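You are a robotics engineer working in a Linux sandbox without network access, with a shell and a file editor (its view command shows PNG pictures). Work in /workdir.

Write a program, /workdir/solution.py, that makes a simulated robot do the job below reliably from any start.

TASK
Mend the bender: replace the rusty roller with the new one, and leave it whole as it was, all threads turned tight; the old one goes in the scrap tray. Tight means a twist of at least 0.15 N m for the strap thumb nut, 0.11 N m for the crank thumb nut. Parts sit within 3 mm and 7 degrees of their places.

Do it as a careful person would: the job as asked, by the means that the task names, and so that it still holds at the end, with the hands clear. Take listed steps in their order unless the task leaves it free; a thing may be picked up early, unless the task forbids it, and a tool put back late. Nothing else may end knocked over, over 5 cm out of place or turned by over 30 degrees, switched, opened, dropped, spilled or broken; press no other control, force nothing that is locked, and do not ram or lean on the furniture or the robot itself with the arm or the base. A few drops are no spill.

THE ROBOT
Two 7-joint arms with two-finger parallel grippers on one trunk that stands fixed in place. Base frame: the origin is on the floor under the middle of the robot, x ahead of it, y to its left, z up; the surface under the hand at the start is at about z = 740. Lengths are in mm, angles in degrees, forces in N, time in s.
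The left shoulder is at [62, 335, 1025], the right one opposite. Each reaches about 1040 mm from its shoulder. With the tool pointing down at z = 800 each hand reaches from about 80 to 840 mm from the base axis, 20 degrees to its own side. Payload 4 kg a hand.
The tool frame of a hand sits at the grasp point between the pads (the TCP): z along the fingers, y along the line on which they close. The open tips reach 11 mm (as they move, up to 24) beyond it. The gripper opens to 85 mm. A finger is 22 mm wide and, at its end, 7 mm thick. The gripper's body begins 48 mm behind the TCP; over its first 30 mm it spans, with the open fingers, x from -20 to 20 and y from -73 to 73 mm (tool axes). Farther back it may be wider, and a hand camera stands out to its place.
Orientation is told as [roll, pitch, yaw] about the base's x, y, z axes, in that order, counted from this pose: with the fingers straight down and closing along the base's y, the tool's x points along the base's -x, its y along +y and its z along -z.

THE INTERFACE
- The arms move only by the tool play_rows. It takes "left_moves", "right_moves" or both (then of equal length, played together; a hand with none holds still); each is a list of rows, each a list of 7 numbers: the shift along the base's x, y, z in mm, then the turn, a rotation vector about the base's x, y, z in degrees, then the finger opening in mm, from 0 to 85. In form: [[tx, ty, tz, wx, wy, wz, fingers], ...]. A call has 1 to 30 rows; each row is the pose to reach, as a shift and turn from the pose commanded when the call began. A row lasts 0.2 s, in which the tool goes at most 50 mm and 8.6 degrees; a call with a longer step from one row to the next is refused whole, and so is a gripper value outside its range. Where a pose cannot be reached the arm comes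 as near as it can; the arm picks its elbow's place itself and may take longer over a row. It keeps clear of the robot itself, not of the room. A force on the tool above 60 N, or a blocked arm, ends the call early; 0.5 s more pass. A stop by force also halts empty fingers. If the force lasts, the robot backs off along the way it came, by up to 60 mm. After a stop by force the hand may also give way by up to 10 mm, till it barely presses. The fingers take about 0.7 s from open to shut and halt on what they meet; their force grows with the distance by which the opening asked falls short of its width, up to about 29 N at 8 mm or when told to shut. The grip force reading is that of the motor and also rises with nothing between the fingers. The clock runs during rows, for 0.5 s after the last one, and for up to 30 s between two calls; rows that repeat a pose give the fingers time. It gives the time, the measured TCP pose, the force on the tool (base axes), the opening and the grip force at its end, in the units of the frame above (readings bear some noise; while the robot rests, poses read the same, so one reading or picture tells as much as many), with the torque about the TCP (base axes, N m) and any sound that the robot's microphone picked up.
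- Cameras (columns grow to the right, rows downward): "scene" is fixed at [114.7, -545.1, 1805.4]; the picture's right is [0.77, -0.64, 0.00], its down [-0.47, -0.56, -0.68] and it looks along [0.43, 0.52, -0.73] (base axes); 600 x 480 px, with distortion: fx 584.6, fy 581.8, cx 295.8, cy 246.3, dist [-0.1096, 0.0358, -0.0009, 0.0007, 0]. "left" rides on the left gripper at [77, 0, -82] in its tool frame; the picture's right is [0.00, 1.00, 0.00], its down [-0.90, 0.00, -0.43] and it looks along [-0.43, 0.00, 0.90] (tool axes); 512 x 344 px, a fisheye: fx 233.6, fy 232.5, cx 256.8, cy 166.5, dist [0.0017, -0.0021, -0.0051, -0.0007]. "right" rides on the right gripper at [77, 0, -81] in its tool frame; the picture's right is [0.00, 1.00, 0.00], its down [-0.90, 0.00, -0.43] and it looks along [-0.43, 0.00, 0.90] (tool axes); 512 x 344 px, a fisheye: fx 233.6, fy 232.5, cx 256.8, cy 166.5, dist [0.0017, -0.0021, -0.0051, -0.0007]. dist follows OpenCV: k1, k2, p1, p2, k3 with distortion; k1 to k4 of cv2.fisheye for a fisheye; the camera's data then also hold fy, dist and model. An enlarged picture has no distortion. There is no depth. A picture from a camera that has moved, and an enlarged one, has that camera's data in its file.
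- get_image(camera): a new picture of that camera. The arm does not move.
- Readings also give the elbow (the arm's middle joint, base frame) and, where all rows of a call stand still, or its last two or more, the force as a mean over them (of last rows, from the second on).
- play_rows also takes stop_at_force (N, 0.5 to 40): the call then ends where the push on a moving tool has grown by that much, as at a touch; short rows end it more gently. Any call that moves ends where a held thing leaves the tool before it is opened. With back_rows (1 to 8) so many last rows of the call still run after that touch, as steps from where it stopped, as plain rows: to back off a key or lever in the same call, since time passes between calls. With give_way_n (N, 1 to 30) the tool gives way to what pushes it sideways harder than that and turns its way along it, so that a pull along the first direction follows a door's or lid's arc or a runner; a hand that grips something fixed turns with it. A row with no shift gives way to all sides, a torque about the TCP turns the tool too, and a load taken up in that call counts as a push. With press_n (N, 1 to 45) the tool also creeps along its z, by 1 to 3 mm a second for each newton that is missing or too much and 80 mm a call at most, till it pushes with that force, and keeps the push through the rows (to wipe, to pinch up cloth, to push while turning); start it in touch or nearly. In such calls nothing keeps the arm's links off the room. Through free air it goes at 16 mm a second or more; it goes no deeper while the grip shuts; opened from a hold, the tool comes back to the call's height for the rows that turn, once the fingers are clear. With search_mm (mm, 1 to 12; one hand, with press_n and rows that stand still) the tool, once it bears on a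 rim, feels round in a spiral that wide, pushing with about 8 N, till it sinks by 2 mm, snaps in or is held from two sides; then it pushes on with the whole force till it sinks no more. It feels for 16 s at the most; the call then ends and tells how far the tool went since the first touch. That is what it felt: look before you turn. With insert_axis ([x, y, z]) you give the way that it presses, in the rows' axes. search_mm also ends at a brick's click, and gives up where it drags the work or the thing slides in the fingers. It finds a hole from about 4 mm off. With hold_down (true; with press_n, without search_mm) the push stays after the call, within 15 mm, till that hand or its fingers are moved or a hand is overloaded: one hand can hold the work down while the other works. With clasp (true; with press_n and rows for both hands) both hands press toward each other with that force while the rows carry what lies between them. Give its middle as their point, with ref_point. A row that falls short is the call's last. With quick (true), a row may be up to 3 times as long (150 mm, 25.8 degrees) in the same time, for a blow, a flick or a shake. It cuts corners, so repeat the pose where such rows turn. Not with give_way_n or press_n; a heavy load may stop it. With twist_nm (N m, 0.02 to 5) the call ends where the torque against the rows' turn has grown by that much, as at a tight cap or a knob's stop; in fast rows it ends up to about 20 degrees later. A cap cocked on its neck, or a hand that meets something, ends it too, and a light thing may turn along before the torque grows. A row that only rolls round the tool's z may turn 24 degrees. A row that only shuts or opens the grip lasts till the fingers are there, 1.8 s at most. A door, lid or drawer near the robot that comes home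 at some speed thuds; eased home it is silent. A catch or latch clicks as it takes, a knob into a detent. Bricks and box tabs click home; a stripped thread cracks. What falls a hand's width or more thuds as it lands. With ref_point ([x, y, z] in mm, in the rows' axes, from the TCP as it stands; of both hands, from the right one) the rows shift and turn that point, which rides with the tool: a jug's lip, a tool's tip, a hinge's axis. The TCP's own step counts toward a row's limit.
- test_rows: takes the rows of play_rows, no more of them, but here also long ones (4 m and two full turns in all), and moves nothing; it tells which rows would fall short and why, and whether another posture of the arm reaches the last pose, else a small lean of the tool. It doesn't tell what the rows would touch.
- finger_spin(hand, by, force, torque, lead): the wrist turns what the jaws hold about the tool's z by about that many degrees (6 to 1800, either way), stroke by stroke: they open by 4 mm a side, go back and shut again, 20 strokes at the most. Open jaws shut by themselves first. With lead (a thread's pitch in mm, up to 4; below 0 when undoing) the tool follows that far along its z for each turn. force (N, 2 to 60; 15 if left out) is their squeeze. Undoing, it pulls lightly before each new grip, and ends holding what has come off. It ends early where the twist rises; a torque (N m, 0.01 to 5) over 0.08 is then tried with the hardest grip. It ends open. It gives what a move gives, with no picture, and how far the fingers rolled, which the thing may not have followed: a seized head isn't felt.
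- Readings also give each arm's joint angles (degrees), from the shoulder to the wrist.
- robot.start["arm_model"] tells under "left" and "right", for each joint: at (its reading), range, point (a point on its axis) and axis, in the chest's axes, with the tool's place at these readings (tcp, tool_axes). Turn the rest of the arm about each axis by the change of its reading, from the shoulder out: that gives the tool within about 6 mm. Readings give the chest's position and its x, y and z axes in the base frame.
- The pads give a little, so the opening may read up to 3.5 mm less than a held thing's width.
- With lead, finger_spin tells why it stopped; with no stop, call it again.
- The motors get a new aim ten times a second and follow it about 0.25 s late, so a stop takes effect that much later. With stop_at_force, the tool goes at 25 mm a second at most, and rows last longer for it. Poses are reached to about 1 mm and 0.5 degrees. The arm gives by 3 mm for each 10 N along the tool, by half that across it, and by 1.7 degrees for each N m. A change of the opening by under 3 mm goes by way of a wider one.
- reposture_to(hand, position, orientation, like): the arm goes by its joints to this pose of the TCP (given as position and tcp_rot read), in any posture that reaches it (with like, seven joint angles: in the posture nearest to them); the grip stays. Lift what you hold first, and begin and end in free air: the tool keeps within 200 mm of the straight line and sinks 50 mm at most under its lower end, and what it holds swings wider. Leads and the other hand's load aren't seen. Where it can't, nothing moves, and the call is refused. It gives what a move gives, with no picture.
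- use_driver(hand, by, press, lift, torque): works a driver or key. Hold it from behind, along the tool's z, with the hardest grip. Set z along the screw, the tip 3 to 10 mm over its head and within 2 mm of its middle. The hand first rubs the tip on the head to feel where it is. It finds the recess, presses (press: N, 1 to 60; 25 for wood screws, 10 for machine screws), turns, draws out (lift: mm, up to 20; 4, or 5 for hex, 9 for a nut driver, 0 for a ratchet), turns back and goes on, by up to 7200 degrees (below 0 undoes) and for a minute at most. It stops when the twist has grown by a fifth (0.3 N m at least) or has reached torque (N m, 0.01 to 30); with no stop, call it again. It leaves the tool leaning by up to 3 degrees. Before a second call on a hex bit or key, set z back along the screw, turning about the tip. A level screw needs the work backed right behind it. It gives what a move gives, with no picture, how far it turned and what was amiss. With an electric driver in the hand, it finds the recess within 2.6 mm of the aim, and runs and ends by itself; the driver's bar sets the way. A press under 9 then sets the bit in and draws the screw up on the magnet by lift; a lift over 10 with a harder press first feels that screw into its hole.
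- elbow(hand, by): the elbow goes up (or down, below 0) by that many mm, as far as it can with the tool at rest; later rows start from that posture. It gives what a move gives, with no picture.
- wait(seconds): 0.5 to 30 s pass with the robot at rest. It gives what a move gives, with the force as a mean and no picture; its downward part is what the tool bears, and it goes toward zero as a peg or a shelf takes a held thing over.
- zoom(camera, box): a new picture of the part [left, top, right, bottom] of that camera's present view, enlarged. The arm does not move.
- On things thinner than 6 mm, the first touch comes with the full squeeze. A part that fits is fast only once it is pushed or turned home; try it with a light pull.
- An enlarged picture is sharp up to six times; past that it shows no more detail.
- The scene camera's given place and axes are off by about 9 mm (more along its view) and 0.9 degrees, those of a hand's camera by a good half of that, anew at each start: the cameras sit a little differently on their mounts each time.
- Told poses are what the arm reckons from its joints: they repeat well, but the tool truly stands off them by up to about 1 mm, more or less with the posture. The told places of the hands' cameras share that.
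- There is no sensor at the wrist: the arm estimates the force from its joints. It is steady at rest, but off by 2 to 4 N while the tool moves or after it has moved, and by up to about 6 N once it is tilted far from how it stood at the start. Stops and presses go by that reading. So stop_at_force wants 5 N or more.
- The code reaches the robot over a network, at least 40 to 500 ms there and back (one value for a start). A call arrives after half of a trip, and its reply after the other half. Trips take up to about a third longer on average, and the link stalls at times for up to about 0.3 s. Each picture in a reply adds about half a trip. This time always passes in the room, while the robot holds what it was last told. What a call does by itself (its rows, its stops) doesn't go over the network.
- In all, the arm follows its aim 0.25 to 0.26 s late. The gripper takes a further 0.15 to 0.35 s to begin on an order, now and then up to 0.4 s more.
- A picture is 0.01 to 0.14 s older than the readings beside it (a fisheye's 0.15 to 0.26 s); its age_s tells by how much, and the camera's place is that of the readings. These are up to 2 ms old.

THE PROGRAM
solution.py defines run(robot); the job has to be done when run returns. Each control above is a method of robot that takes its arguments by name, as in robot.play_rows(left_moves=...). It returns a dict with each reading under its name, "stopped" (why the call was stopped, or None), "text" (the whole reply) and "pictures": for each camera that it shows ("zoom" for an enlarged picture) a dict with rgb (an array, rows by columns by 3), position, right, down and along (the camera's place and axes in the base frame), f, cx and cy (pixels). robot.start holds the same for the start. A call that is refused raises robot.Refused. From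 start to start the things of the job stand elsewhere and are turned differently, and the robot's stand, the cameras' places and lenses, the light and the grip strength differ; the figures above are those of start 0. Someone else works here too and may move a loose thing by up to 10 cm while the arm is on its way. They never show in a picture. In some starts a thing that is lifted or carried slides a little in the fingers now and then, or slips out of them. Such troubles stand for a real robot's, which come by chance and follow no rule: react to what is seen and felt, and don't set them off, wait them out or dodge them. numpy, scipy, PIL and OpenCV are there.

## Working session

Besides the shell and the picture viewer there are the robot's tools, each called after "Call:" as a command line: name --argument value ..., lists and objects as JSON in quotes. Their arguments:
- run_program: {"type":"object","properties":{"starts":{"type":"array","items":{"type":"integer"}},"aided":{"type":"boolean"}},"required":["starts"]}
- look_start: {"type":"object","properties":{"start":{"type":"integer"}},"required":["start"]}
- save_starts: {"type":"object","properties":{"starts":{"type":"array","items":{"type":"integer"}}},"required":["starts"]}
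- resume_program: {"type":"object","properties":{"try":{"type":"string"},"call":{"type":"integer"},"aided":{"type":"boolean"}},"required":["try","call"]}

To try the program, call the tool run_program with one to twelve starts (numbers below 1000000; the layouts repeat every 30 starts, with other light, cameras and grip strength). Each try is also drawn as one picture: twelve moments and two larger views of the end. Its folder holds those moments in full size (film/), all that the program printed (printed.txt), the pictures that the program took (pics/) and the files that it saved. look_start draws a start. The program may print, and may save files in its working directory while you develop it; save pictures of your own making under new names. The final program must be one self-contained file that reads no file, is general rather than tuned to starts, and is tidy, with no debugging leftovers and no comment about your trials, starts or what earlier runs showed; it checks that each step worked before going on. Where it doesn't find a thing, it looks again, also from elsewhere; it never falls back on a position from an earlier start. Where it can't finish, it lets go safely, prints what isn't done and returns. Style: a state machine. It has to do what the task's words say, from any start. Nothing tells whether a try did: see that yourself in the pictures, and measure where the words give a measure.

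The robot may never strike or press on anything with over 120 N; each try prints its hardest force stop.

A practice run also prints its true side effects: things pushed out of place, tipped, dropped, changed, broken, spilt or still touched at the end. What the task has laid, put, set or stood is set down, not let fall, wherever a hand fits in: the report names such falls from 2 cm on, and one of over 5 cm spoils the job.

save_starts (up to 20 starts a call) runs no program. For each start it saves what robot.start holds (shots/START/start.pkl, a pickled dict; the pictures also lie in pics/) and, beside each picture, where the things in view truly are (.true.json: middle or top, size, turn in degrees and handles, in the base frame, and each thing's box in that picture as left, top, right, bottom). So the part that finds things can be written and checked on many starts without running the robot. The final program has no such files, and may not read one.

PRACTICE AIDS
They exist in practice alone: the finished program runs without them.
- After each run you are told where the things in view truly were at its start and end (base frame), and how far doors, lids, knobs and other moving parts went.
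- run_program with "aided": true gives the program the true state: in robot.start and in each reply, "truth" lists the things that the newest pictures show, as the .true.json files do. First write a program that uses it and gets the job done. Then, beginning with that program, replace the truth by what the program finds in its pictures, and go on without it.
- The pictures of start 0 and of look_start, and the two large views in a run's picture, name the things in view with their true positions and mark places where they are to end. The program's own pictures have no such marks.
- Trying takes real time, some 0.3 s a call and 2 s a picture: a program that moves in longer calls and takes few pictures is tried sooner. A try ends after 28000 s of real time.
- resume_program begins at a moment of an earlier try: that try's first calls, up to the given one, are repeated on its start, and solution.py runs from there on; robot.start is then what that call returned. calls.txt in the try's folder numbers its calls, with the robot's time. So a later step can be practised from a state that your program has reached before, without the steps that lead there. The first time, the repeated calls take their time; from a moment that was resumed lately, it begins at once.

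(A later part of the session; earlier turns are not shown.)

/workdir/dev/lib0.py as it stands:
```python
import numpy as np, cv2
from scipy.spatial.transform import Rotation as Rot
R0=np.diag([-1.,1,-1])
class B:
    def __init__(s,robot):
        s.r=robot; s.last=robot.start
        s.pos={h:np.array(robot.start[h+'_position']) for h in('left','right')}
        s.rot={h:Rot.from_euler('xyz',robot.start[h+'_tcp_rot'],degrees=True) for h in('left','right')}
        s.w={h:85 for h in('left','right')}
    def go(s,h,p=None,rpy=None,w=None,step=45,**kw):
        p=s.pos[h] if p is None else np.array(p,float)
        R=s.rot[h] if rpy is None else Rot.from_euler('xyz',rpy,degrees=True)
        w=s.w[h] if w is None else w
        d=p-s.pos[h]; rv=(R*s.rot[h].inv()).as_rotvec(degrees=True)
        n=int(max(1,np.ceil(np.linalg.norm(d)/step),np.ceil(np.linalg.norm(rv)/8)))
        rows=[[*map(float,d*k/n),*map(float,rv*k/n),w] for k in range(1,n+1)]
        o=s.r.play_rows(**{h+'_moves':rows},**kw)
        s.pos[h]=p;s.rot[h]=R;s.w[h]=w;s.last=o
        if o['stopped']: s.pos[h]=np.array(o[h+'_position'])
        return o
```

```bash
cd /workdir; ls runs/004_start1 runs/004_start1/*/; cat runs/004_start1/calls.txt; python3 -c "
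import cv2,glob,numpy as np
fs=sorted(glob.glob('runs/004_start1/pics/*zoom*.png'))
print(fs)
ims=[cv2.resize(cv2.imread(f),(600,600)) for f in fs]
ims+= [ims[0]*0]*(8-len(ims))
cv2.imwrite('dev/a.png',np.hstack(ims[:3]))
cv2.imwrite('dev/b.png',np.vstack([np.hstack(ims[3:5]),np.hstack(ims[5:7])]))
"
```

```text
runs/004_start1:
calls.txt
film
film.png
pics
printed.txt
solution.py

runs/004_start1/film/:
00_0s.png
01_0s.png
02_0s.png
03_8s.png
04_8s.png
05_8s.png
06_8s.png
07_8s.png
08_8s.png
09_9s.png
10_9s.png
11_9s.png

runs/004_start1/pics/:
000_left.json
000_left.png
000_right.json
000_right.png
000_scene.json
000_scene.png
001_zoom.json
001_zoom.png
003_zoom.json
003_zoom.png
005_left.json
005_left.png
006_zoom.json
006_zoom.png
009_left.json
009_left.png
010_zoom.json
010_zoom.png
011_zoom.json
011_zoom.png
012_zoom.json
012_zoom.png
013_zoom.json
013_zoom.png
1 0.1 s zoom
2 1.9 s play_rows
3 2.0 s zoom
4 4.7 s play_rows
5 4.8 s get_image
6 5.0 s zoom
7 8.2 s play_rows
8 8.3 s get_image
9 8.5 s zoom
10 8.7 s zoom
11 8.9 s zoom
12 9.1 s zoom
['runs/004_start1/pics/001_zoom.png', 'runs/004_start1/pics/003_zoom.png', 'runs/004_start1/pics/006_zoom.png', 'runs/004_start1/pics/010_zoom.png', 'runs/004_start1/pics/011_zoom.png', 'runs/004_start1/pics/012_zoom.png', 'runs/004_start1/pics/013_zoom.png']
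```

View /workdir/dev/a.png

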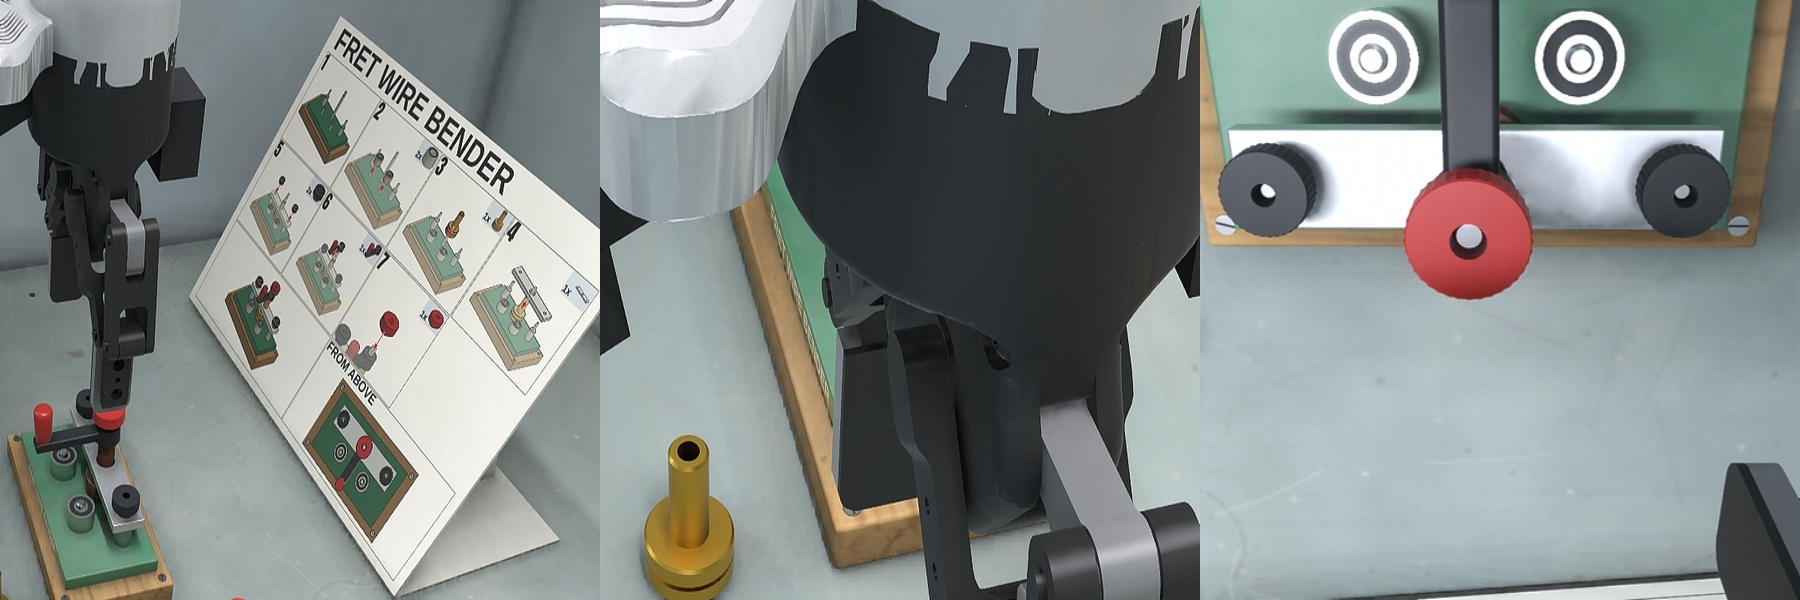

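View /workdir/dev/b.png

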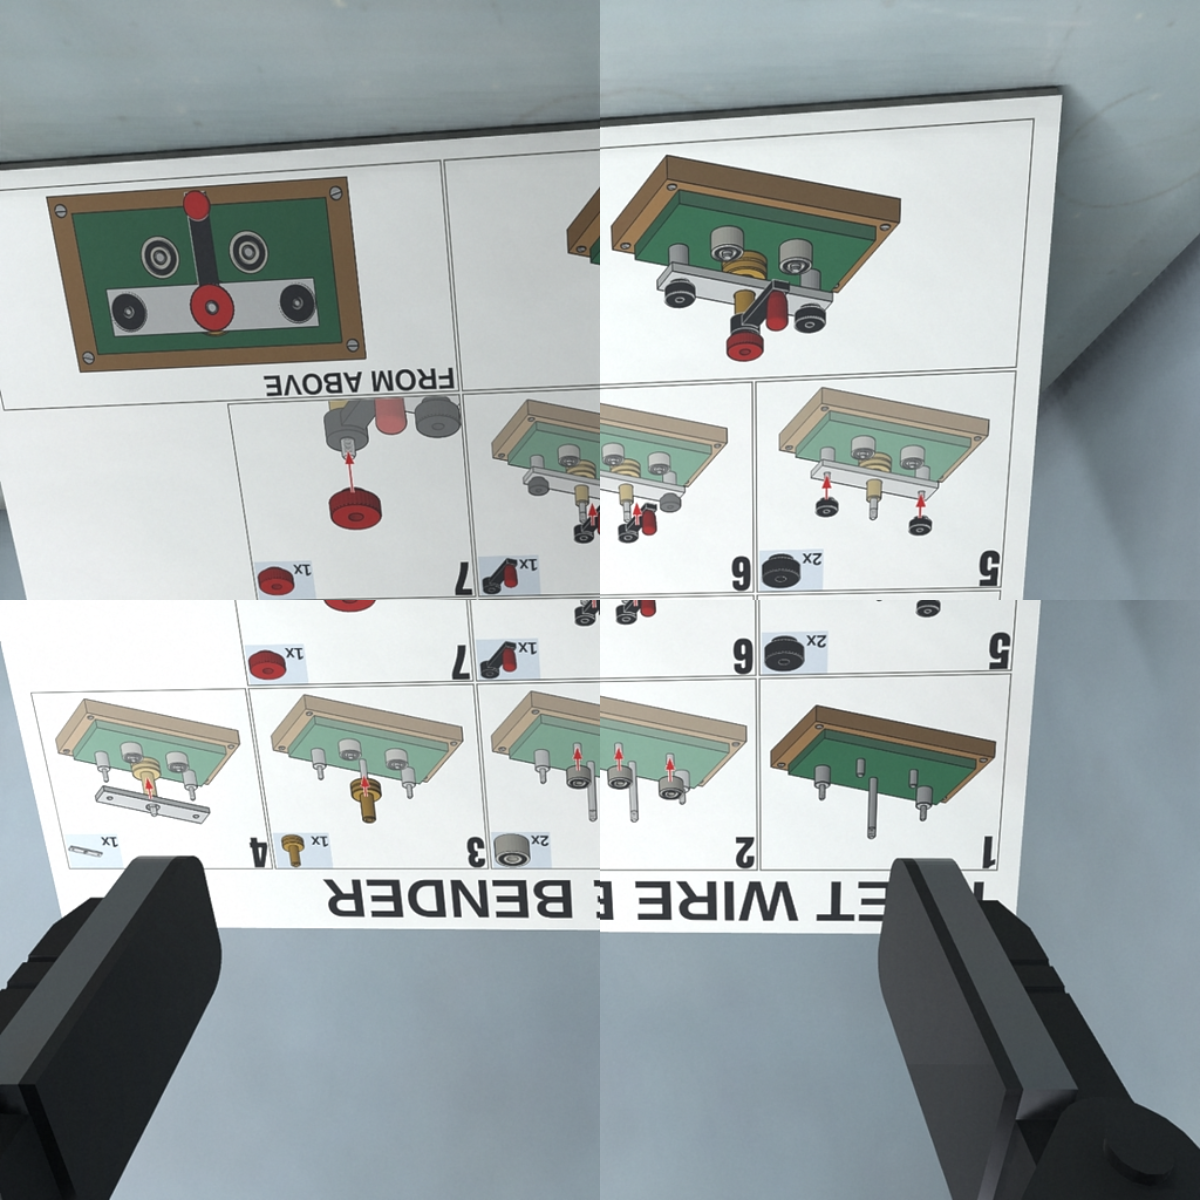

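```bash
cd /workdir; cat >> dev/lib0.py <<'E'
def brief(o,h='left',tag=''):
    extra={k:v for k,v in o.items() if not(k.startswith('left') or k.startswith('right') or k.startswith('chest') or k in('text','truth','pictures','t','stopped'))}
    first=[l for l in o['text'].split('\n') if not l.startswith(('left','right','chest','t:'))]
    print(tag,o['t'],o[h+'_position'],o[h+'_tcp_rot'],'F',o[h+'_ft_force'],'T',o[h+'_torque'],'w',o[h+'_grip_width'],o[h+'_grip_force'],'j7',o[h+'_joint angles'][6],o['stopped'],extra,first)
def truth(o,*names):
    for t in o.get('truth',[]):
        if any(n in t['name'] for n in names): print('    ',t['name'],t.get('centre'),t['yaw'],t.get('tilt'),t.get('foot_top_z'))
def proj(p,X):
    d=np.array(X,float)-p['position']; x,y,z=d@p['right'],d@p['down'],d@p['along']
    if p.get('model')=='fisheye':
        r=np.hypot(x,y); th=np.arctan2(r,z); k=p['dist']; td=th*(1+k[0]*th**2+k[1]*th**4+k[2]*th**6+k[3]*th**8)
        return np.array([p['cx']+p['f']*td*x/max(r,1e-9),p['cy']+p['fy']*td*y/max(r,1e-9)])
    return np.array([p['cx']+p['f']*x/z,p['cy']+p.get('fy',p['f'])*y/z])
def zoomat(b,h,X,half,o=None):
    st=b.r.start; p0=st['pictures'][h]
    Rt0=Rot.from_euler('xyz',st[h+'_tcp_rot'],degrees=True); Rt=Rot.from_euler('xyz',b.last[h+'_tcp_rot'],degrees=True); D=Rt*Rt0.inv()
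    p=dict(p0); p['position']=np.array(b.last[h+'_position'])+D.apply(p0['position']-np.array(st[h+'_position']))
    for k in('right','down','along'): p[k]=D.apply(p0[k])
    u,v=proj(p,X); u=np.clip(u,half,512-half); v=np.clip(v,half,344-half)
    return b.r.zoom(camera=h,box=[int(u-half),int(v-half),int(u+half),int(v+half)])
def sync(b,h,o):
    b.last=o; b.pos[h]=np.array(o[h+'_position']); b.rot[h]=Rot.from_euler('xyz',o[h+'_tcp_rot'],degrees=True)
E
cat dev/lib0.py > solution.py; cat >> solution.py <<'E'
def run(robot):
    b=B(robot)
    T={t['name']:t for t in robot.start['truth']}
    c=np.array(T['rusty roller']['centre'])
    o=b.go('right',[400,-350,1080])
    o=b.go('left',[c[0]-90,c[1],900],[0,-30,0]); brief(o)
    o=b.go('left',[c[0]-100,c[1],810],[0,-50,0]); brief(o)
    zoomat(b,'left',c+[0,0,15],70)
    o=b.go('left',[c[0]-90,c[1],900],[0,-30,0]); brief(o)
    o=b.go('left',[c[0],c[1]+150,900],[0,0,-90]); brief(o)
    o=b.go('left',[c[0]-20,c[1]+130,810],[0,-55,-90]); brief(o)
    zoomat(b,'left',c+[-20,0,25],60)
    o=b.go('left',[c[0],c[1]+150,900],[0,0,-90]); brief(o)
    o=b.go('left',[c[0],c[1],900],[0,0,0],50); brief(o)
    o=b.go('left',[c[0],c[1],856]); brief(o)
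    o=robot.get_image(camera='left')
    o=b.go('left',w=0); brief(o)
    o=robot.get_image(camera='left');truth(o,'crank')
    o=robot.finger_spin(hand='left',by=-360,lead=-1.0); brief(o); print(o['text'])
    o=robot.get_image(camera='left');truth(o,'crank')
    o=robot.finger_spin(hand='left',by=-1800,lead=-1.0); brief(o); print(o['text'])
    o=robot.get_image(camera='left');truth(o,'crank')
    o=robot.get_image(camera='scene');truth(o,'crank')
E
```

```text
(no output)
```

Call:
run_program --starts '[1]' --aided true

```text
start 1: the program ran to its end; ended at 146 s after 19 calls; force stops 0; side effects: none; picture: runs/005_start1/film.png
truly, at the start (base frame, mm): guide roller middle [514.0, 140.0, 780.0], turned -90.0 degrees; guide roller middle [514.0, 80.0, 780.0], turned -90.0 degrees; new roller middle [417.0, 27.0, 766.0], turned 1.0 degrees; top strap middle [546.0, 110.0, 798.0], turned -90.0 degrees; bender crank middle [516.0, 110.0, 843.0], turned 180.0 degrees; strap thumb nut middle [546.0, 168.0, 809.0], turned -90.0 degrees; strap thumb nut middle [546.0, 52.0, 809.0], turned -90.0 degrees; crank thumb nut middle [546.0, 110.0, 846.0], turned -90.0 degrees; rusty roller middle [546.0, 110.0, 798.0], turned -90.0 degrees; tray top [598.0, -91.0, 744.0], turned -71.0 degrees; scrap tray middle [598.0, -91.0, 755.0], turned -71.0 degrees; ukulele neck block middle [688.0, -290.0, 766.0], turned -90.0 degrees
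truly, at the end (base frame, mm): guide roller middle [514.0, 140.0, 780.0], turned -90.0 degrees; guide roller middle [514.0, 80.0, 780.0], turned -90.0 degrees; new roller middle [417.0, 27.0, 766.0], turned 1.0 degrees; top strap middle [546.0, 110.0, 798.0], turned -90.0 degrees; bender crank middle [520.0, 94.0, 843.0], turned -148.0 degrees; strap thumb nut middle [546.0, 168.0, 809.0], turned -90.0 degrees; strap thumb nut middle [546.0, 52.0, 809.0], turned -90.0 degrees; crank thumb nut middle [546.0, 110.0, 849.0], turned -148.0 degrees; rusty roller middle [546.0, 110.0, 798.0], turned -90.0 degrees; tray top [598.0, -91.0, 744.0], turned -71.0 degrees; scrap tray middle [598.0, -91.0, 755.0], turned -71.0 degrees; leaflet middle [859.0, 183.0, 873.0], turned -84.0 degrees; ukulele neck block middle [688.0, -290.0, 766.0], turned -90.0 degrees
46.0, 110.0, 846.0] -90.0 0 [838.0, 853.0]
 61.1 [546.8, 110.3, 856.8] [1.3, -8.2, 178.2] F [-1.3, -1.1, -0.1] T [-0.1, -0.17, -0.08] w 43.7 0.1 j7 -160.1 None {'stops so far': 1, 'fingers rolled': -360.0, 'strokes': 4} ['stops so far: 1', 'fingers rolled: -360.0', 'strokes: 4']
t: 61.1
left_position: [546.8, 110.3, 856.8]
left_tcp_rot: [1.3, -8.2, 178.2]
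left_ft_force: [-1.3, -1.1, -0.1]
left_mean force: [-1.21, -1.09, 0.03]
left_torque: [-0.1, -0.17, -0.08]
left_grip_width: 43.7
left_grip_force: 0.1
left_joint angles: [54.6, 66.1, 79.3, 75.9, 117.3, -94.4, -160.1]
left_elbow: [293.0, 20.9, 1190.0]
right_position: [400.1, -350.1, 1080.3]
right_tcp_rot: [0.1, 0.1, -0.1]
right_ft_force: [2.0, 1.9, -1.6]
right_mean force: [1.91, 2.03, -1.59]
right_torque: [-0.24, 0.31, -0.03]
right_grip_width: 85.1
right_grip_force: 0.1
right_joint angles: [-50.6, 8.9, -54.2, 94.4, 7.3, 80.5, 175.5]
right_elbow: [92.2, -382.0, 1440.9]
chest position: [-0.1, 0.1, 1025.0]
chest axes: [[1.0, 0.0, 0.0], [0.0, 1.0, 0.0], [0.0, 0.0, 1.0]]
stops so far: 1
fingers rolled: -360.0
strokes: 4
     bender crank [516.0, 109.0, 843.0] -178.0 3 [820.0, 865.0]
     crank thumb nut [546.0, 110.0, 847.0] -72.0 0 [840.0, 855.0]
 145.3 [546.5, 110.0, 857.7] [2.1, 8.3, 31.6] F [-0.9, -1.4, 0.3] T [0.04, -0.07, -0.02] w 41.0 0.0 j7 -26.3 None {'stops so far': 1, 'fingers rolled': -572.0, 'strokes': 8} ['stops so far: 1', 'fingers rolled: -572.0', 'strokes: 8']
t: 145.3
left_position: [546.5, 110.0, 857.7]
left_tcp_rot: [2.1, 8.3, 31.6]
left_ft_force: [-0.9, -1.4, 0.3]
left_mean force: [-0.89, -1.35, 0.32]
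left_torque: [0.04, -0.07, -0.02]
left_grip_width: 41.0
left_grip_force: 0.0
left_joint angles: [44.1, 50.9, 45.6, 76.3, 141.2, -76.1, -26.3]
left_elbow: [302.0, 105.9, 1285.9]
right_position: [400.1, -350.1, 1080.3]
right_tcp_rot: [0.1, 0.1, -0.1]
right_ft_force: [1.3, 0.8, -1.5]
right_mean force: [1.16, 0.79, -1.44]
right_torque: [-0.13, 0.0, 0.03]
right_grip_width: 85.1
right_grip_force: 0.2
right_joint angles: [-50.6, 8.9, -54.2, 94.5, 7.2, 80.5, 175.5]
right_elbow: [92.1, -381.1, 1441.0]
chest position: [-0.1, 0.1, 1025.0]
chest axes: [[1.0, 0.0, 0.0], [0.0, 1.0, 0.0], [0.0, 0.0, 1.0]]
stops so far: 1
fingers rolled: -572.0
strokes: 8
     bender crank [520.0, 94.0, 843.0] -148.0 4 [820.0, 865.0]
     crank thumb nut [546.0, 110.0, 849.0] -148.0 0 [842.0, 857.0]
     bender crank [520.0, 94.0, 843.0] -148.0 4 [820.0, 865.0]
     crank thumb nut [546.0, 110.0, 849.0] -148.0 0 [842.0, 857.0]
```

```bash
cd /workdir; head -22 runs/005_start1/printed.txt; ls runs/005_start1/pics; cat > dev/show.py <<'E'
import cv2,glob,numpy as np,sys
# show.py out size files...
out=sys.argv[1]; H=int(sys.argv[2]); fs=sys.argv[3:]
ims=[]
for f in fs:
    im=cv2.imread(f); im=cv2.resize(im,(int(im.shape[1]*H/im.shape[0]),H),interpolation=cv2.INTER_CUBIC)
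    cv2.putText(im,f.split('/')[-1][:-4],(4,16),0,.5,(0,255,255),1); ims.append(im)
rows=[[]];w=0
for im in ims:
    if w+im.shape[1]>1900 and rows[-1]: rows.append([]);w=0
    rows[-1].append(im);w+=im.shape[1]
rows=[np.hstack(r) for r in rows];W=max(r.shape[1] for r in rows)
cv2.imwrite(out,np.vstack([np.pad(r,((0,0),(0,W-r.shape[1]),(0,0))) for r in rows]))
E
python3 dev/show.py dev/a.png 900 runs/005_start1/pics/*zoom.png; python3 dev/show.py dev/b.png 420 runs/005_start1/pics/0[1-9]*[te].png
```

```text
 4.7 [456.0, 110.3, 899.8] [0.1, -29.7, 0.2] F [0.2, -0.9, -0.7] T [0.13, -0.04, -0.02] w 85.1 0.1 j7 91.4 None {} []
 7.9 [445.7, 109.8, 810.1] [-0.4, -49.8, 0.5] F [-0.1, -3.4, 0.1] T [0.36, -0.15, 0.19] w 85.1 0.1 j7 -11.1 None {} []
 11.0 [456.4, 109.8, 900.1] [0.2, -30.1, -0.1] F [-0.1, -2.9, -1.3] T [0.38, -0.27, -0.08] w 85.1 0.0 j7 20.9 None {} []
 14.0 [546.0, 261.1, 899.7] [-0.3, 0.2, -90.1] F [-1.0, -1.4, -0.8] T [0.08, -0.3, -0.11] w 85.1 0.0 j7 107.6 None {} []
 16.1 [529.1, 232.9, 826.5] [0.0, -46.6, -91.0] F [-1.5, -3.3, 0.3] T [-0.05, -0.09, 0.01] w 85.1 0.0 j7 151.3 stopped in row 7 (left hand): the arm was blocked (hand on something outside); the commanded pose is now the measured one {'the left wrist leant on something, up to 46 N': '', 'stops so far': 1, 'stopped in row 7 (left hand)': 'the arm was blocked (hand on something outside); the commanded pose is now the measured one'} ['the left wrist leant on something, up to 46 N', 'stops so far: 1', 'stopped in row 7 (left hand): the arm was blocked (hand on something outside); the commanded pose is now the measured one']
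 18.5 [546.6, 261.5, 900.1] [-0.9, 8.4, -90.4] F [-1.2, -0.2, -0.9] T [-0.17, -0.45, -0.07] w 85.1 0.2 j7 100.6 None {'the left wrist leant on something, up to 14 N': '', 'stops so far': 1} ['the left wrist leant on something, up to 14 N', 'stops so far: 1']
 21.5 [546.1, 111.8, 900.4] [-0.6, 8.5, -0.6] F [-0.4, 0.4, 0.0] T [-0.14, -0.01, 0.08] w 50.5 0.1 j7 9.6 None {'stops so far': 1} ['stops so far: 1']
 22.4 [546.6, 111.9, 856.6] [-0.7, 8.5, -0.7] F [-2.2, -1.0, 0.7] T [-0.1, -0.41, 0.09] w 50.5 0.0 j7 12.0 None {'stops so far': 1} ['stops so far: 1']
 24.5 [546.4, 110.3, 856.4] [-0.8, 8.5, -0.8] F [-0.9, -2.9, -0.2] T [-0.06, -0.28, 0.18] w 29.6 43.8 j7 11.9 None {'stops so far': 1} ['stops so far: 1']
     bender crank [516.0, 110.0, 844.0] 180.0 1 [823.0, 864.0]
     crank thumb nut [546.0, 110.0, 846.0] -90.0 0 [838.0, 853.0]
 61.1 [546.8, 110.3, 856.8] [1.3, -8.2, 178.2] F [-1.3, -1.1, -0.1] T [-0.1, -0.17, -0.08] w 43.7 0.1 j7 -160.1 None {'stops so far': 1, 'fingers rolled': -360.0, 'strokes': 4} ['stops so far: 1', 'fingers rolled: -360.0', 'strokes: 4']
t: 61.1
left_position: [546.8, 110.3, 856.8]
left_tcp_rot: [1.3, -8.2, 178.2]
left_ft_force: [-1.3, -1.1, -0.1]
left_mean force: [-1.21, -1.09, 0.03]
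left_torque: [-0.1, -0.17, -0.08]
left_grip_width: 43.7
left_grip_force: 0.1
left_joint angles: [54.6, 66.1, 79.3, 75.9, 117.3, -94.4, -160.1]
left_elbow: [293.0, 20.9, 1190.0]
000_left.json
000_left.png
000_right.json
000_right.png
000_scene.json
000_scene.png
005_zoom.json
005_zoom.png
010_zoom.json
010_zoom.png
015_left.json
015_left.png
017_left.json
017_left.png
020_left.json
020_left.png
023_left.json
023_left.png
024_scene.json
024_scene.png
```

View /workdir/dev/a.png

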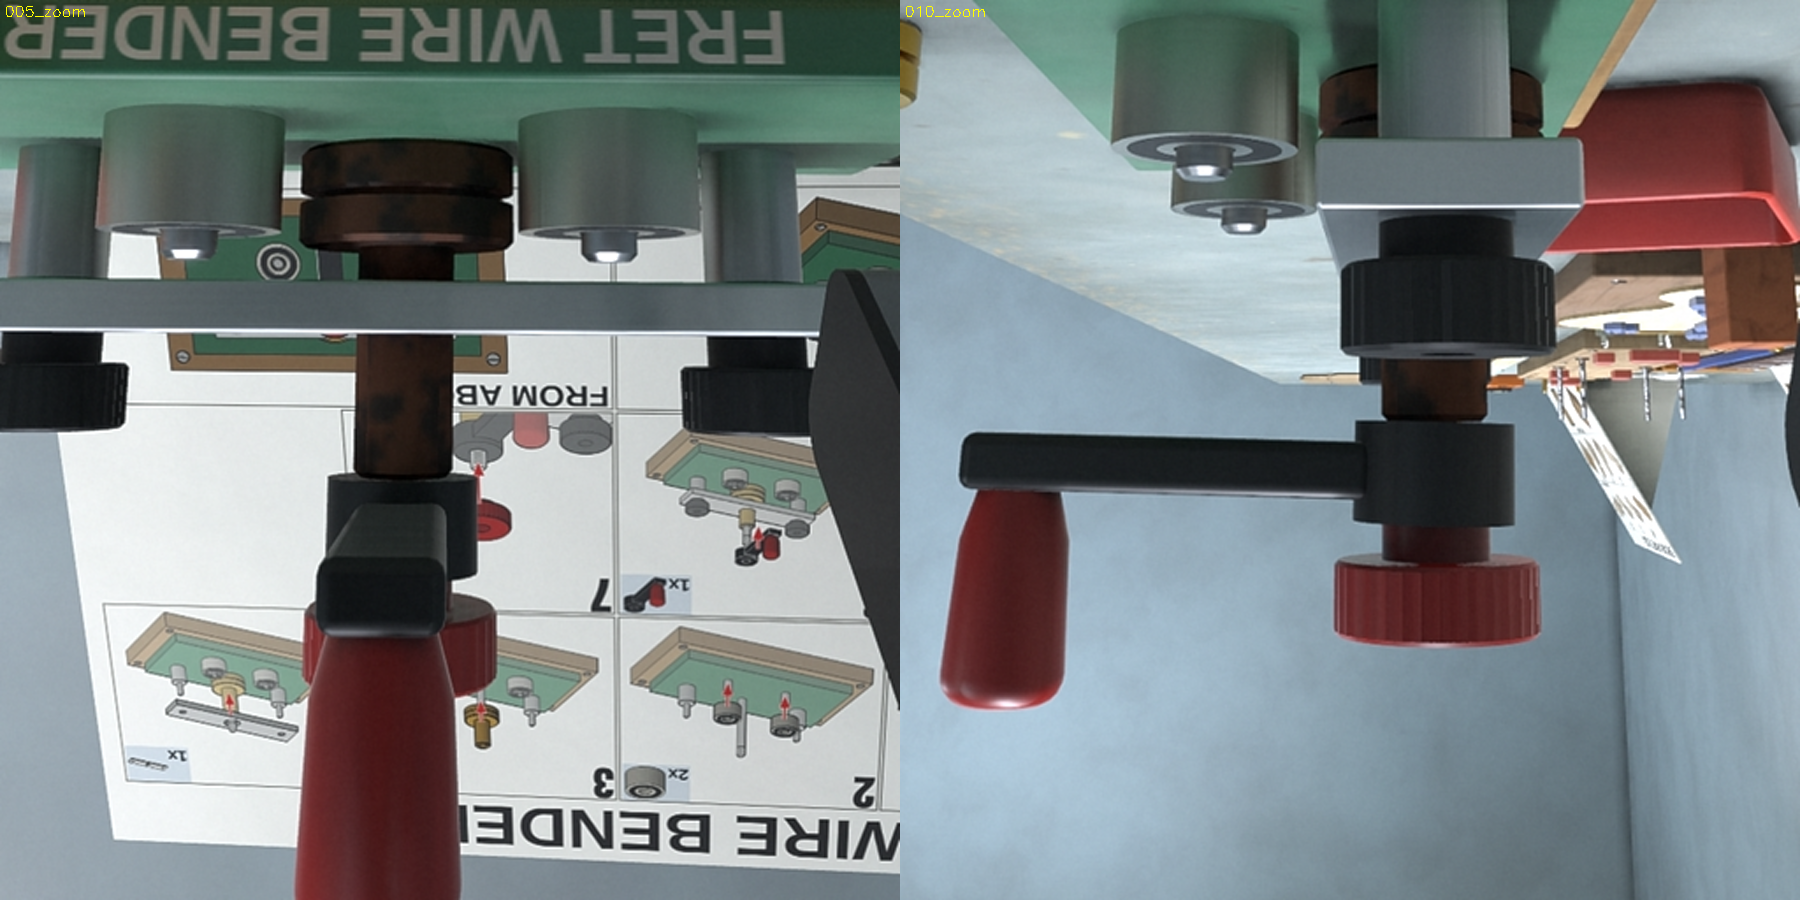

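View /workdir/dev/b.png

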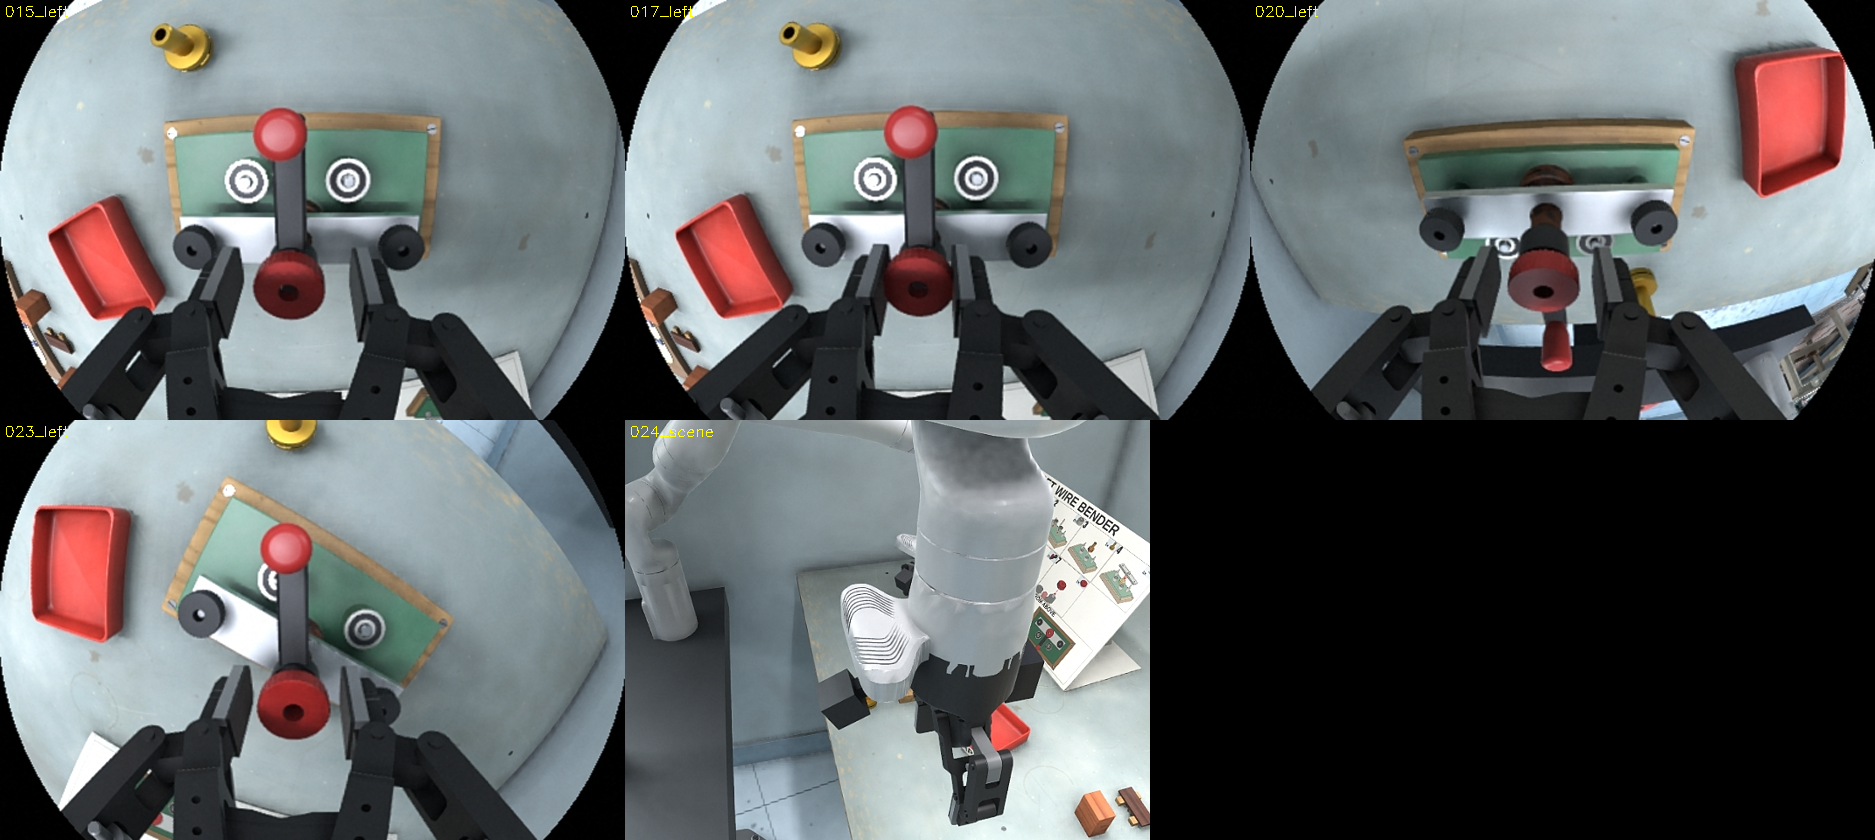

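```bash
cd /workdir; cat >> dev/lib0.py <<'E'
def fine(b,h,p,rpy,n=3,verbose=False):
    p=np.array(p,float); R=Rot.from_euler('xyz',rpy,degrees=True)
    o=b.go(h,p,rpy)
    for i in range(n):
        e=p-o[h+'_position']; er=(R*Rot.from_euler('xyz',o[h+'_tcp_rot'],degrees=True).inv()).as_rotvec(degrees=True)
        if verbose: print('   err',e.round(2),er.round(2))
        if np.abs(e).max()<0.15 and np.abs(er).max()<0.15: break
        o=b.r.play_rows(**{h+'_moves':[[*map(float,e),*map(float,er),b.w[h]]]*2})
    b.last=o
    return o
E
cat dev/lib0.py > solution.py; cat >> solution.py <<'E'
import time
def run(robot):
    b=B(robot)
    T={t['name']:t for t in robot.start['truth']}
    c=np.array(T['rusty roller']['centre'])
    o=b.go('right',[400,-350,1080])
    o=b.go('left',[c[0],c[1]+160,900],[0,0,-90],30); brief(o)
    o=fine(b,'left',[c[0],c[1]+160,780],[0,0,-90],5,True); brief(o); print(o['left_joint angles'])
    for w in (0,25,50,85):
        o=b.go('left',[c[0],c[1]+160,772],w=w); brief(o)
        o=b.go('left',[c[0],c[1]+160,745],step=2,stop_at_force=6); brief(o,tag='touch')
        o=robot.wait(seconds=0.5); brief(o,tag='wait');sync(b,'left',o)
    o=b.go('left',[c[0],c[1]+160,900],[0,0,-90],45); brief(o)
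    o=b.go('left',[c[0],c[1],900],[0,0,-90],45); brief(o)
    o=fine(b,'left',[c[0],c[1],865],[0,0,-90],5,True); brief(o); print(o['text'])
    o=b.go('left',w=0); brief(o)
    o=robot.get_image(camera='left');truth(o,'crank')
    for i in range(3):
        o=robot.finger_spin(hand='left',by=-720,lead=-2.0); brief(o); print(o['left_joint angles'])
        o=robot.get_image(camera='left');truth(o,'crank')
        if o['left_grip_force']>5: break
    o=robot.get_image(camera='scene');truth(o,'crank')
E
```

```text
(no output)
```

Call:
run_program --starts '[1]' --aided true

```text
start 1: the program crashed; ended at 7 s after 4 calls; force stops 0; side effects: none; picture: runs/006_start1/film.png
truly, at the start (base frame, mm): guide roller middle [514.0, 140.0, 780.0], turned -90.0 degrees; guide roller middle [514.0, 80.0, 780.0], turned -90.0 degrees; new roller middle [417.0, 27.0, 766.0], turned 1.0 degrees; top strap middle [546.0, 110.0, 798.0], turned -90.0 degrees; bender crank middle [516.0, 110.0, 843.0], turned 180.0 degrees; strap thumb nut middle [546.0, 168.0, 809.0], turned -90.0 degrees; strap thumb nut middle [546.0, 52.0, 809.0], turned -90.0 degrees; crank thumb nut middle [546.0, 110.0, 846.0], turned -90.0 degrees; rusty roller middle [546.0, 110.0, 798.0], turned -90.0 degrees; tray top [598.0, -91.0, 744.0], turned -71.0 degrees; scrap tray middle [598.0, -91.0, 755.0], turned -71.0 degrees; ukulele neck block middle [688.0, -290.0, 766.0], turned -90.0 degrees
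truly, at the end (base frame, mm): guide roller middle [514.0, 140.0, 780.0], turned -90.0 degrees; guide roller middle [514.0, 80.0, 780.0], turned -90.0 degrees; new roller middle [417.0, 27.0, 766.0], turned 1.0 degrees; top strap middle [546.0, 110.0, 798.0], turned -90.0 degrees; bender crank middle [516.0, 110.0, 843.0], turned 180.0 degrees; strap thumb nut middle [546.0, 168.0, 809.0], turned -90.0 degrees; strap thumb nut middle [546.0, 52.0, 809.0], turned -90.0 degrees; crank thumb nut middle [546.0, 110.0, 846.0], turned -90.0 degrees; rusty roller middle [546.0, 110.0, 798.0], turned -90.0 degrees; tray top [598.0, -91.0, 744.0], turned -71.0 degrees; leaflet middle [859.0, 183.0, 873.0], turned -84.0 degrees; ukulele neck block middle [688.0, -290.0, 766.0], turned -90.0 degrees
 4.8 [480.1, 277.1, 1009.6] [0.5, 0.3, -24.5] F [-0.5, 0.4, -0.2] T [-0.09, -0.06, 0.05] w 29.6 0.1 j7 174.1 stopped in row 5 (left hand): the arm was blocked (upper arm on something outside); the commanded pose is now the measured one {'the left upper arm leant on something, up to 30 N': '', 'stops so far': 1, 'stopped in row 5 (left hand)': 'the arm was blocked (upper arm on something outside); the commanded pose is now the measured one'} ['the left upper arm leant on something, up to 30 N', 'stops so far: 1', 'stopped in row 5 (left hand): the arm was blocked (upper arm on something outside); the commanded pose is now the measured one']
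   err [  61.3   -3.9 -219.3] [ -0.75   1.77 -64.8 ]
Traceback (most recent call last):
  File "solution.py", line 60, in run
    o=fine(b,'left',[c[0],c[1]+160,780],[0,0,-90],5,True); brief(o); print(o['left_joint angles'])
  File "solution.py", line 50, in fine
    o=b.r.play_rows(**{h+'_moves':[[*map(float,e),*map(float,er),b.w[h]]]*2})
Refused: row 1 steps farther than a row can; nothing moved
```

```bash
cd /workdir; d=$(ls -d runs/* | tail -1); cat $d/printed.txt
```

```text
 4.8 [480.1, 277.1, 1009.6] [0.5, 0.3, -24.5] F [-0.5, 0.4, -0.2] T [-0.09, -0.06, 0.05] w 29.6 0.1 j7 174.1 stopped in row 5 (left hand): the arm was blocked (upper arm on something outside); the commanded pose is now the measured one {'the left upper arm leant on something, up to 30 N': '', 'stops so far': 1, 'stopped in row 5 (left hand)': 'the arm was blocked (upper arm on something outside); the commanded pose is now the measured one'} ['the left upper arm leant on something, up to 30 N', 'stops so far: 1', 'stopped in row 5 (left hand): the arm was blocked (upper arm on something outside); the commanded pose is now the measured one']
   err [  61.3   -3.9 -219.3] [ -0.75   1.77 -64.8 ]
Traceback (most recent call last):
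  File "solution.py", line 60, in run
    o=fine(b,'left',[c[0],c[1]+160,780],[0,0,-90],5,True); brief(o); print(o['left_joint angles'])
  File "solution.py", line 50, in fine
    o=b.r.play_rows(**{h+'_moves':[[*map(float,e),*map(float,er),b.w[h]]]*2})
Refused: row 1 steps farther than a row can; nothing moved
```

```bash
cd /workdir; cat > dev/lib1.py <<'E'
import numpy as np, cv2
from scipy.spatial.transform import Rotation as Rot
def Rz(y): return Rot.from_euler('z',y,degrees=True)
class A:
    def __init__(s,robot,h='left'):
        s.r=robot; s.h=h; s.w=robot.start[h+'_grip_width']; s.w=min(85,s.w)
        if robot.start[h+'_grip_force']>5: s.w=0
        s.sync(robot.start)
    def sync(s,o):
        s.o=o; h=s.h; s.pos=np.array(o[h+'_position']); s.R=Rot.from_euler('xyz',o[h+'_tcp_rot'],degrees=True)
        y=o[h+'_tcp_rot'][2]; g=(165 if h=='left' else 165)-o[h+'_joint angles'][6]
        s.yaw=y+360*round((g-y)/360)
    def go(s,p=None,yaw=None,w=None,step=45,hold=0,tilt=None,**kw):
        p=s.pos if p is None else np.array(p,float); yaw=s.yaw if yaw is None else yaw; w=s.w if w is None else w
        d=p-s.pos; dy=yaw-s.yaw
        t0=(s.R*Rz(s.yaw).inv()).as_rotvec(degrees=True); t1=np.zeros(3) if tilt is None else np.array(tilt,float)
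        pure=np.linalg.norm(t1-t0)<0.01 and np.linalg.norm(d)<0.01 and np.linalg.norm(t1)<0.01
        n=int(max(1,np.ceil(np.linalg.norm(d)/step),np.ceil((abs(dy)+np.linalg.norm(t1-t0))/(20 if pure else 8))))
        P=[(s.pos+d*k/n,Rot.from_rotvec(t0+(t1-t0)*k/n,degrees=True)*Rz(s.yaw+dy*k/n),s.yaw+dy*k/n) for k in range(1,n+1)]
        P+=[P[-1]]*hold
        while P:
            m=0
            while m<min(30,len(P)) and abs(P[m][2]-s.yaw)<170: m+=1
            ch,P=P[:m],P[m:]
            rows=[[*map(float,q-s.pos),*map(float,(R*s.R.inv()).as_rotvec(degrees=True)),w] for q,R,_ in ch]
            o=s.r.play_rows(**{s.h+'_moves':rows},**kw); s.w=w; s.o=o
            s.pos,s.R,s.yaw=ch[-1]
            if o['stopped']: s.sync(o); break
        return o
    def fine(s,p,yaw,n=3,verbose=False):
        p=np.array(p,float); R=Rz(yaw); h=s.h
        o=s.go(p,yaw)
        for i in range(n):
            e=p-o[h+'_position']; er=(R*Rot.from_euler('xyz',o[h+'_tcp_rot'],degrees=True).inv()).as_rotvec(degrees=True)
            if verbose: print('   err',e.round(2),er.round(2))
            if np.abs(e).max()<0.15 and np.abs(er).max()<0.15: break
            o=s.r.play_rows(**{h+'_moves':[[*map(float,e),*map(float,er),s.w]]*2})
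        s.o=o
        return o
def brief(o,tag='',h='left'):
    first=[l for l in o['text'].split('\n') if not l.startswith(('left','right','chest','t:','stops so'))]
    print(tag,o['t'],o[h+'_position'],o[h+'_tcp_rot'],'F',o.get(h+'_mean force',o[h+'_ft_force']),'T',o[h+'_torque'],'w',o[h+'_grip_width'],o[h+'_grip_force'],'j7',o[h+'_joint angles'][6],'el',[int(v) for v in o[h+'_elbow']],first or '')
def truth(o,*names):
    for t in o.get('truth',[]):
        if any(n in t['name'] for n in names): print('    ',t['name'],t.get('centre'),t['yaw'],t.get('tilt'),t.get('foot_top_z'))
def proj(p,X):
    d=np.array(X,float)-p['position']; x,y,z=d@p['right'],d@p['down'],d@p['along']
    if p.get('model')=='fisheye':
        r=np.hypot(x,y); th=np.arctan2(r,z); k=p['dist']; td=th*(1+k[0]*th**2+k[1]*th**4+k[2]*th**6+k[3]*th**8)
        return np.array([p['cx']+p['f']*td*x/max(r,1e-9),p['cy']+p['fy']*td*y/max(r,1e-9)])
    return np.array([p['cx']+p['f']*x/z,p['cy']+p.get('fy',p['f'])*y/z])
def zoomat(a,X,half):
    h=a.h
    p=dict(f=233.6,fy=232.5,cx=256.8,cy=166.5,dist=[0,0,0,0],model='fisheye')
    Rt=Rot.from_euler('xyz',a.o[h+'_tcp_rot'],degrees=True).as_matrix()@np.diag([-1.,1,-1])
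    p['position']=np.array(a.o[h+'_position'])+Rt@[77,0,-82]; p['right']=Rt@[0,1,0];p['down']=Rt@[-.903,0,-.43];p['along']=Rt@[-.43,0,.903]
    u,v=proj(p,X); u=np.clip(u,half,512-half); v=np.clip(v,half,344-half)
    return a.r.zoom(camera=h,box=[int(u-half),int(v-half),int(u+half),int(v+half)])
E
cat dev/lib1.py > solution.py; cat >> solution.py <<'E'
def run(robot):
    a=A(robot); r=A(robot,'right')
    T={t['name']:t for t in robot.start['truth']}
    c=np.array(T['rusty roller']['centre'])
    o=r.go([400,-300,1080],r.yaw+(30 if r.yaw<180 else -30))
    o=a.go(yaw=150); brief(o)
    o=a.go([c[0],c[1]+160,900],150,30); brief(o)
    o=a.fine([c[0],c[1]+160,780],150,5,True); brief(o); print(o['left_joint angles'])
    for w in (0,25,50,85):
        o=a.go([c[0],c[1]+160,772],w=w); brief(o)
        o=a.go([c[0],c[1]+160,745],step=2,stop_at_force=6); brief(o,tag='touch')
        o=robot.wait(seconds=0.5); brief(o,tag='wait');a.sync(o)
    o=a.go([c[0],c[1]+160,900],150,45); brief(o)
    o=a.go([c[0],c[1],900],150,45); brief(o)
    o=a.fine([c[0],c[1],865],150,5,True); brief(o); print(o['text'])
    o=a.go(w=0); brief(o)
    o=robot.get_image(camera='left');truth(o,'crank')
    for i in range(3):
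        o=robot.finger_spin(hand='left',by=-720,lead=-2.0); brief(o); print(o['left_joint angles'])
        o=robot.get_image(camera='left');truth(o,'crank')
        if o['left_grip_force']>5: break
    o=robot.get_image(camera='scene');truth(o,'crank')
E
```

```text
(no output)
```

Call:
run_program --starts '[1]' --aided true

```text
start 1: the program crashed; ended at 116 s after 33 calls; force stops 0; side effects: none; picture: runs/007_start1/film.png
truly, at the start (base frame, mm): guide roller middle [514.0, 140.0, 780.0], turned -90.0 degrees; guide roller middle [514.0, 80.0, 780.0], turned -90.0 degrees; new roller middle [417.0, 27.0, 766.0], turned 1.0 degrees; top strap middle [546.0, 110.0, 798.0], turned -90.0 degrees; bender crank middle [516.0, 110.0, 843.0], turned 180.0 degrees; strap thumb nut middle [546.0, 168.0, 809.0], turned -90.0 degrees; strap thumb nut middle [546.0, 52.0, 809.0], turned -90.0 degrees; crank thumb nut middle [546.0, 110.0, 846.0], turned -90.0 degrees; rusty roller middle [546.0, 110.0, 798.0], turned -90.0 degrees; tray top [598.0, -91.0, 744.0], turned -71.0 degrees; scrap tray middle [598.0, -91.0, 755.0], turned -71.0 degrees; ukulele neck block middle [688.0, -290.0, 766.0], turned -90.0 degrees
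truly, at the end (base frame, mm): guide roller middle [514.0, 140.0, 780.0], turned -90.0 degrees; guide roller middle [514.0, 80.0, 780.0], turned -90.0 degrees; new roller middle [417.0, 27.0, 766.0], turned 1.0 degrees; top strap middle [546.0, 110.0, 798.0], turned -90.0 degrees; bender crank middle [516.0, 109.0, 843.0], turned -178.0 degrees; strap thumb nut middle [546.0, 168.0, 809.0], turned -90.0 degrees; strap thumb nut middle [546.0, 52.0, 809.0], turned -90.0 degrees; crank thumb nut middle [546.0, 110.0, 848.0], turned -97.0 degrees; rusty roller middle [546.0, 110.0, 798.0], turned -90.0 degrees; tray top [598.0, -91.0, 744.0], turned -71.0 degrees; scrap tray middle [598.0, -91.0, 755.0], turned -71.0 degrees; leaflet middle [859.0, 183.0, 873.0], turned -84.0 degrees; ukulele neck block middle [688.0, -290.0, 766.0], turned -90.0 degrees
far along as the tool got"]
wait 32.7 [546.1, 269.7, 750.9] [0.1, 0.0, 150.2] F [-1.22, -1.25, 1.15] T [-0.14, -0.2, 0.05] w 85.1 0.4 j7 64.9 el [347, 136, 1263] 
 34.2 [546.0, 269.7, 899.9] [0.1, 0.0, 149.7] F [-0.3, -0.8, -1.6] T [-0.03, -0.04, -0.22] w 45.2 0.1 j7 55.7 el [283, 150, 1334] 
 35.8 [546.1, 109.4, 899.3] [0.0, -0.1, 149.7] F [-1.9, -0.9, 0.1] T [-0.04, -0.4, -0.14] w 45.2 0.1 j7 36.5 el [249, 82, 1307] 
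   err [-0.5  0.2  0.2] [ 0.04 -0.14  0.3 ]
   err [-0.2 -0.2  0.5] [ 0.04 -0.14 -0.2 ]
   err [ 0.7  0.3 -0.6] [-0.21  0.24  0.1 ]
   err [-0.2  0.4  0.5] [0.27 0.07 0.1 ]
   err [ 0.4 -0.8 -0.7] [-0.21  0.24  0.1 ]
 41.8 [545.9, 109.6, 864.1] [0.1, -0.1, 150.2] F [-0.8, -1.8, -0.7] T [0.22, -0.01, -0.2] w 45.2 0.0 j7 37.4 el [259, 76, 1296] 
t: 41.8
left_position: [545.9, 109.6, 864.1]
left_tcp_rot: [0.1, -0.1, 150.2]
left_ft_force: [-0.8, -1.8, -0.7]
left_torque: [0.22, -0.01, -0.2]
left_grip_width: 45.2
left_grip_force: 0.0
left_joint angles: [53.3, 49.2, 54.5, 84.5, -41.7, 68.1, 37.4]
left_elbow: [259.0, 76.9, 1296.2]
right_position: [399.8, -299.9, 1080.3]
right_tcp_rot: [0.1, 0.0, 30.0]
right_ft_force: [1.2, 0.8, -0.4]
right_torque: [-0.11, 0.19, 0.14]
right_grip_width: 85.1
right_grip_force: 0.1
right_joint angles: [-57.2, 25.4, -89.9, 94.1, 25.4, 86.2, 175.4]
right_elbow: [144.9, -483.2, 1407.9]
left joints allow a turn about the tool's z of: [210.0, -230.0]
chest position: [-0.1, 0.1, 1025.0]
chest axes: [[1.0, 0.0, 0.0], [0.0, 1.0, 0.0], [0.0, 0.0, 1.0]]
 43.5 [546.1, 109.8, 864.4] [0.0, -0.1, 150.3] F [-0.68, -1.4, -0.69] T [0.32, -0.16, -0.19] w 28.9 43.7 j7 37.3 el [259, 75, 1295] 
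     bender crank [516.0, 110.0, 844.0] 180.0 1 [823.0, 864.0]
     crank thumb nut [546.0, 110.0, 846.0] -90.0 0 [838.0, 853.0]
 115.9 [546.2, 109.9, 868.3] [0.1, -0.7, -29.4] F [0.03, -1.22, -0.7] T [0.29, -0.13, -0.15] w 42.9 0.0 j7 -141.8 el [254, 72, 1295] ['fingers rolled: -720.0', 'strokes: 6']
[54.5, 49.3, 56.6, 85.2, -43.1, 68.3, -141.8]
     bender crank [516.0, 109.0, 843.0] -178.0 2 [822.0, 865.0]
     crank thumb nut [546.0, 110.0, 848.0] -97.0 0 [841.0, 856.0]
Traceback (most recent call last):
  File "solution.py", line 79, in run
    if o['left_grip_force']>5: break
       ~^^^^^^^^^^^^^^^^^^^
KeyError: 'left_grip_force'
```

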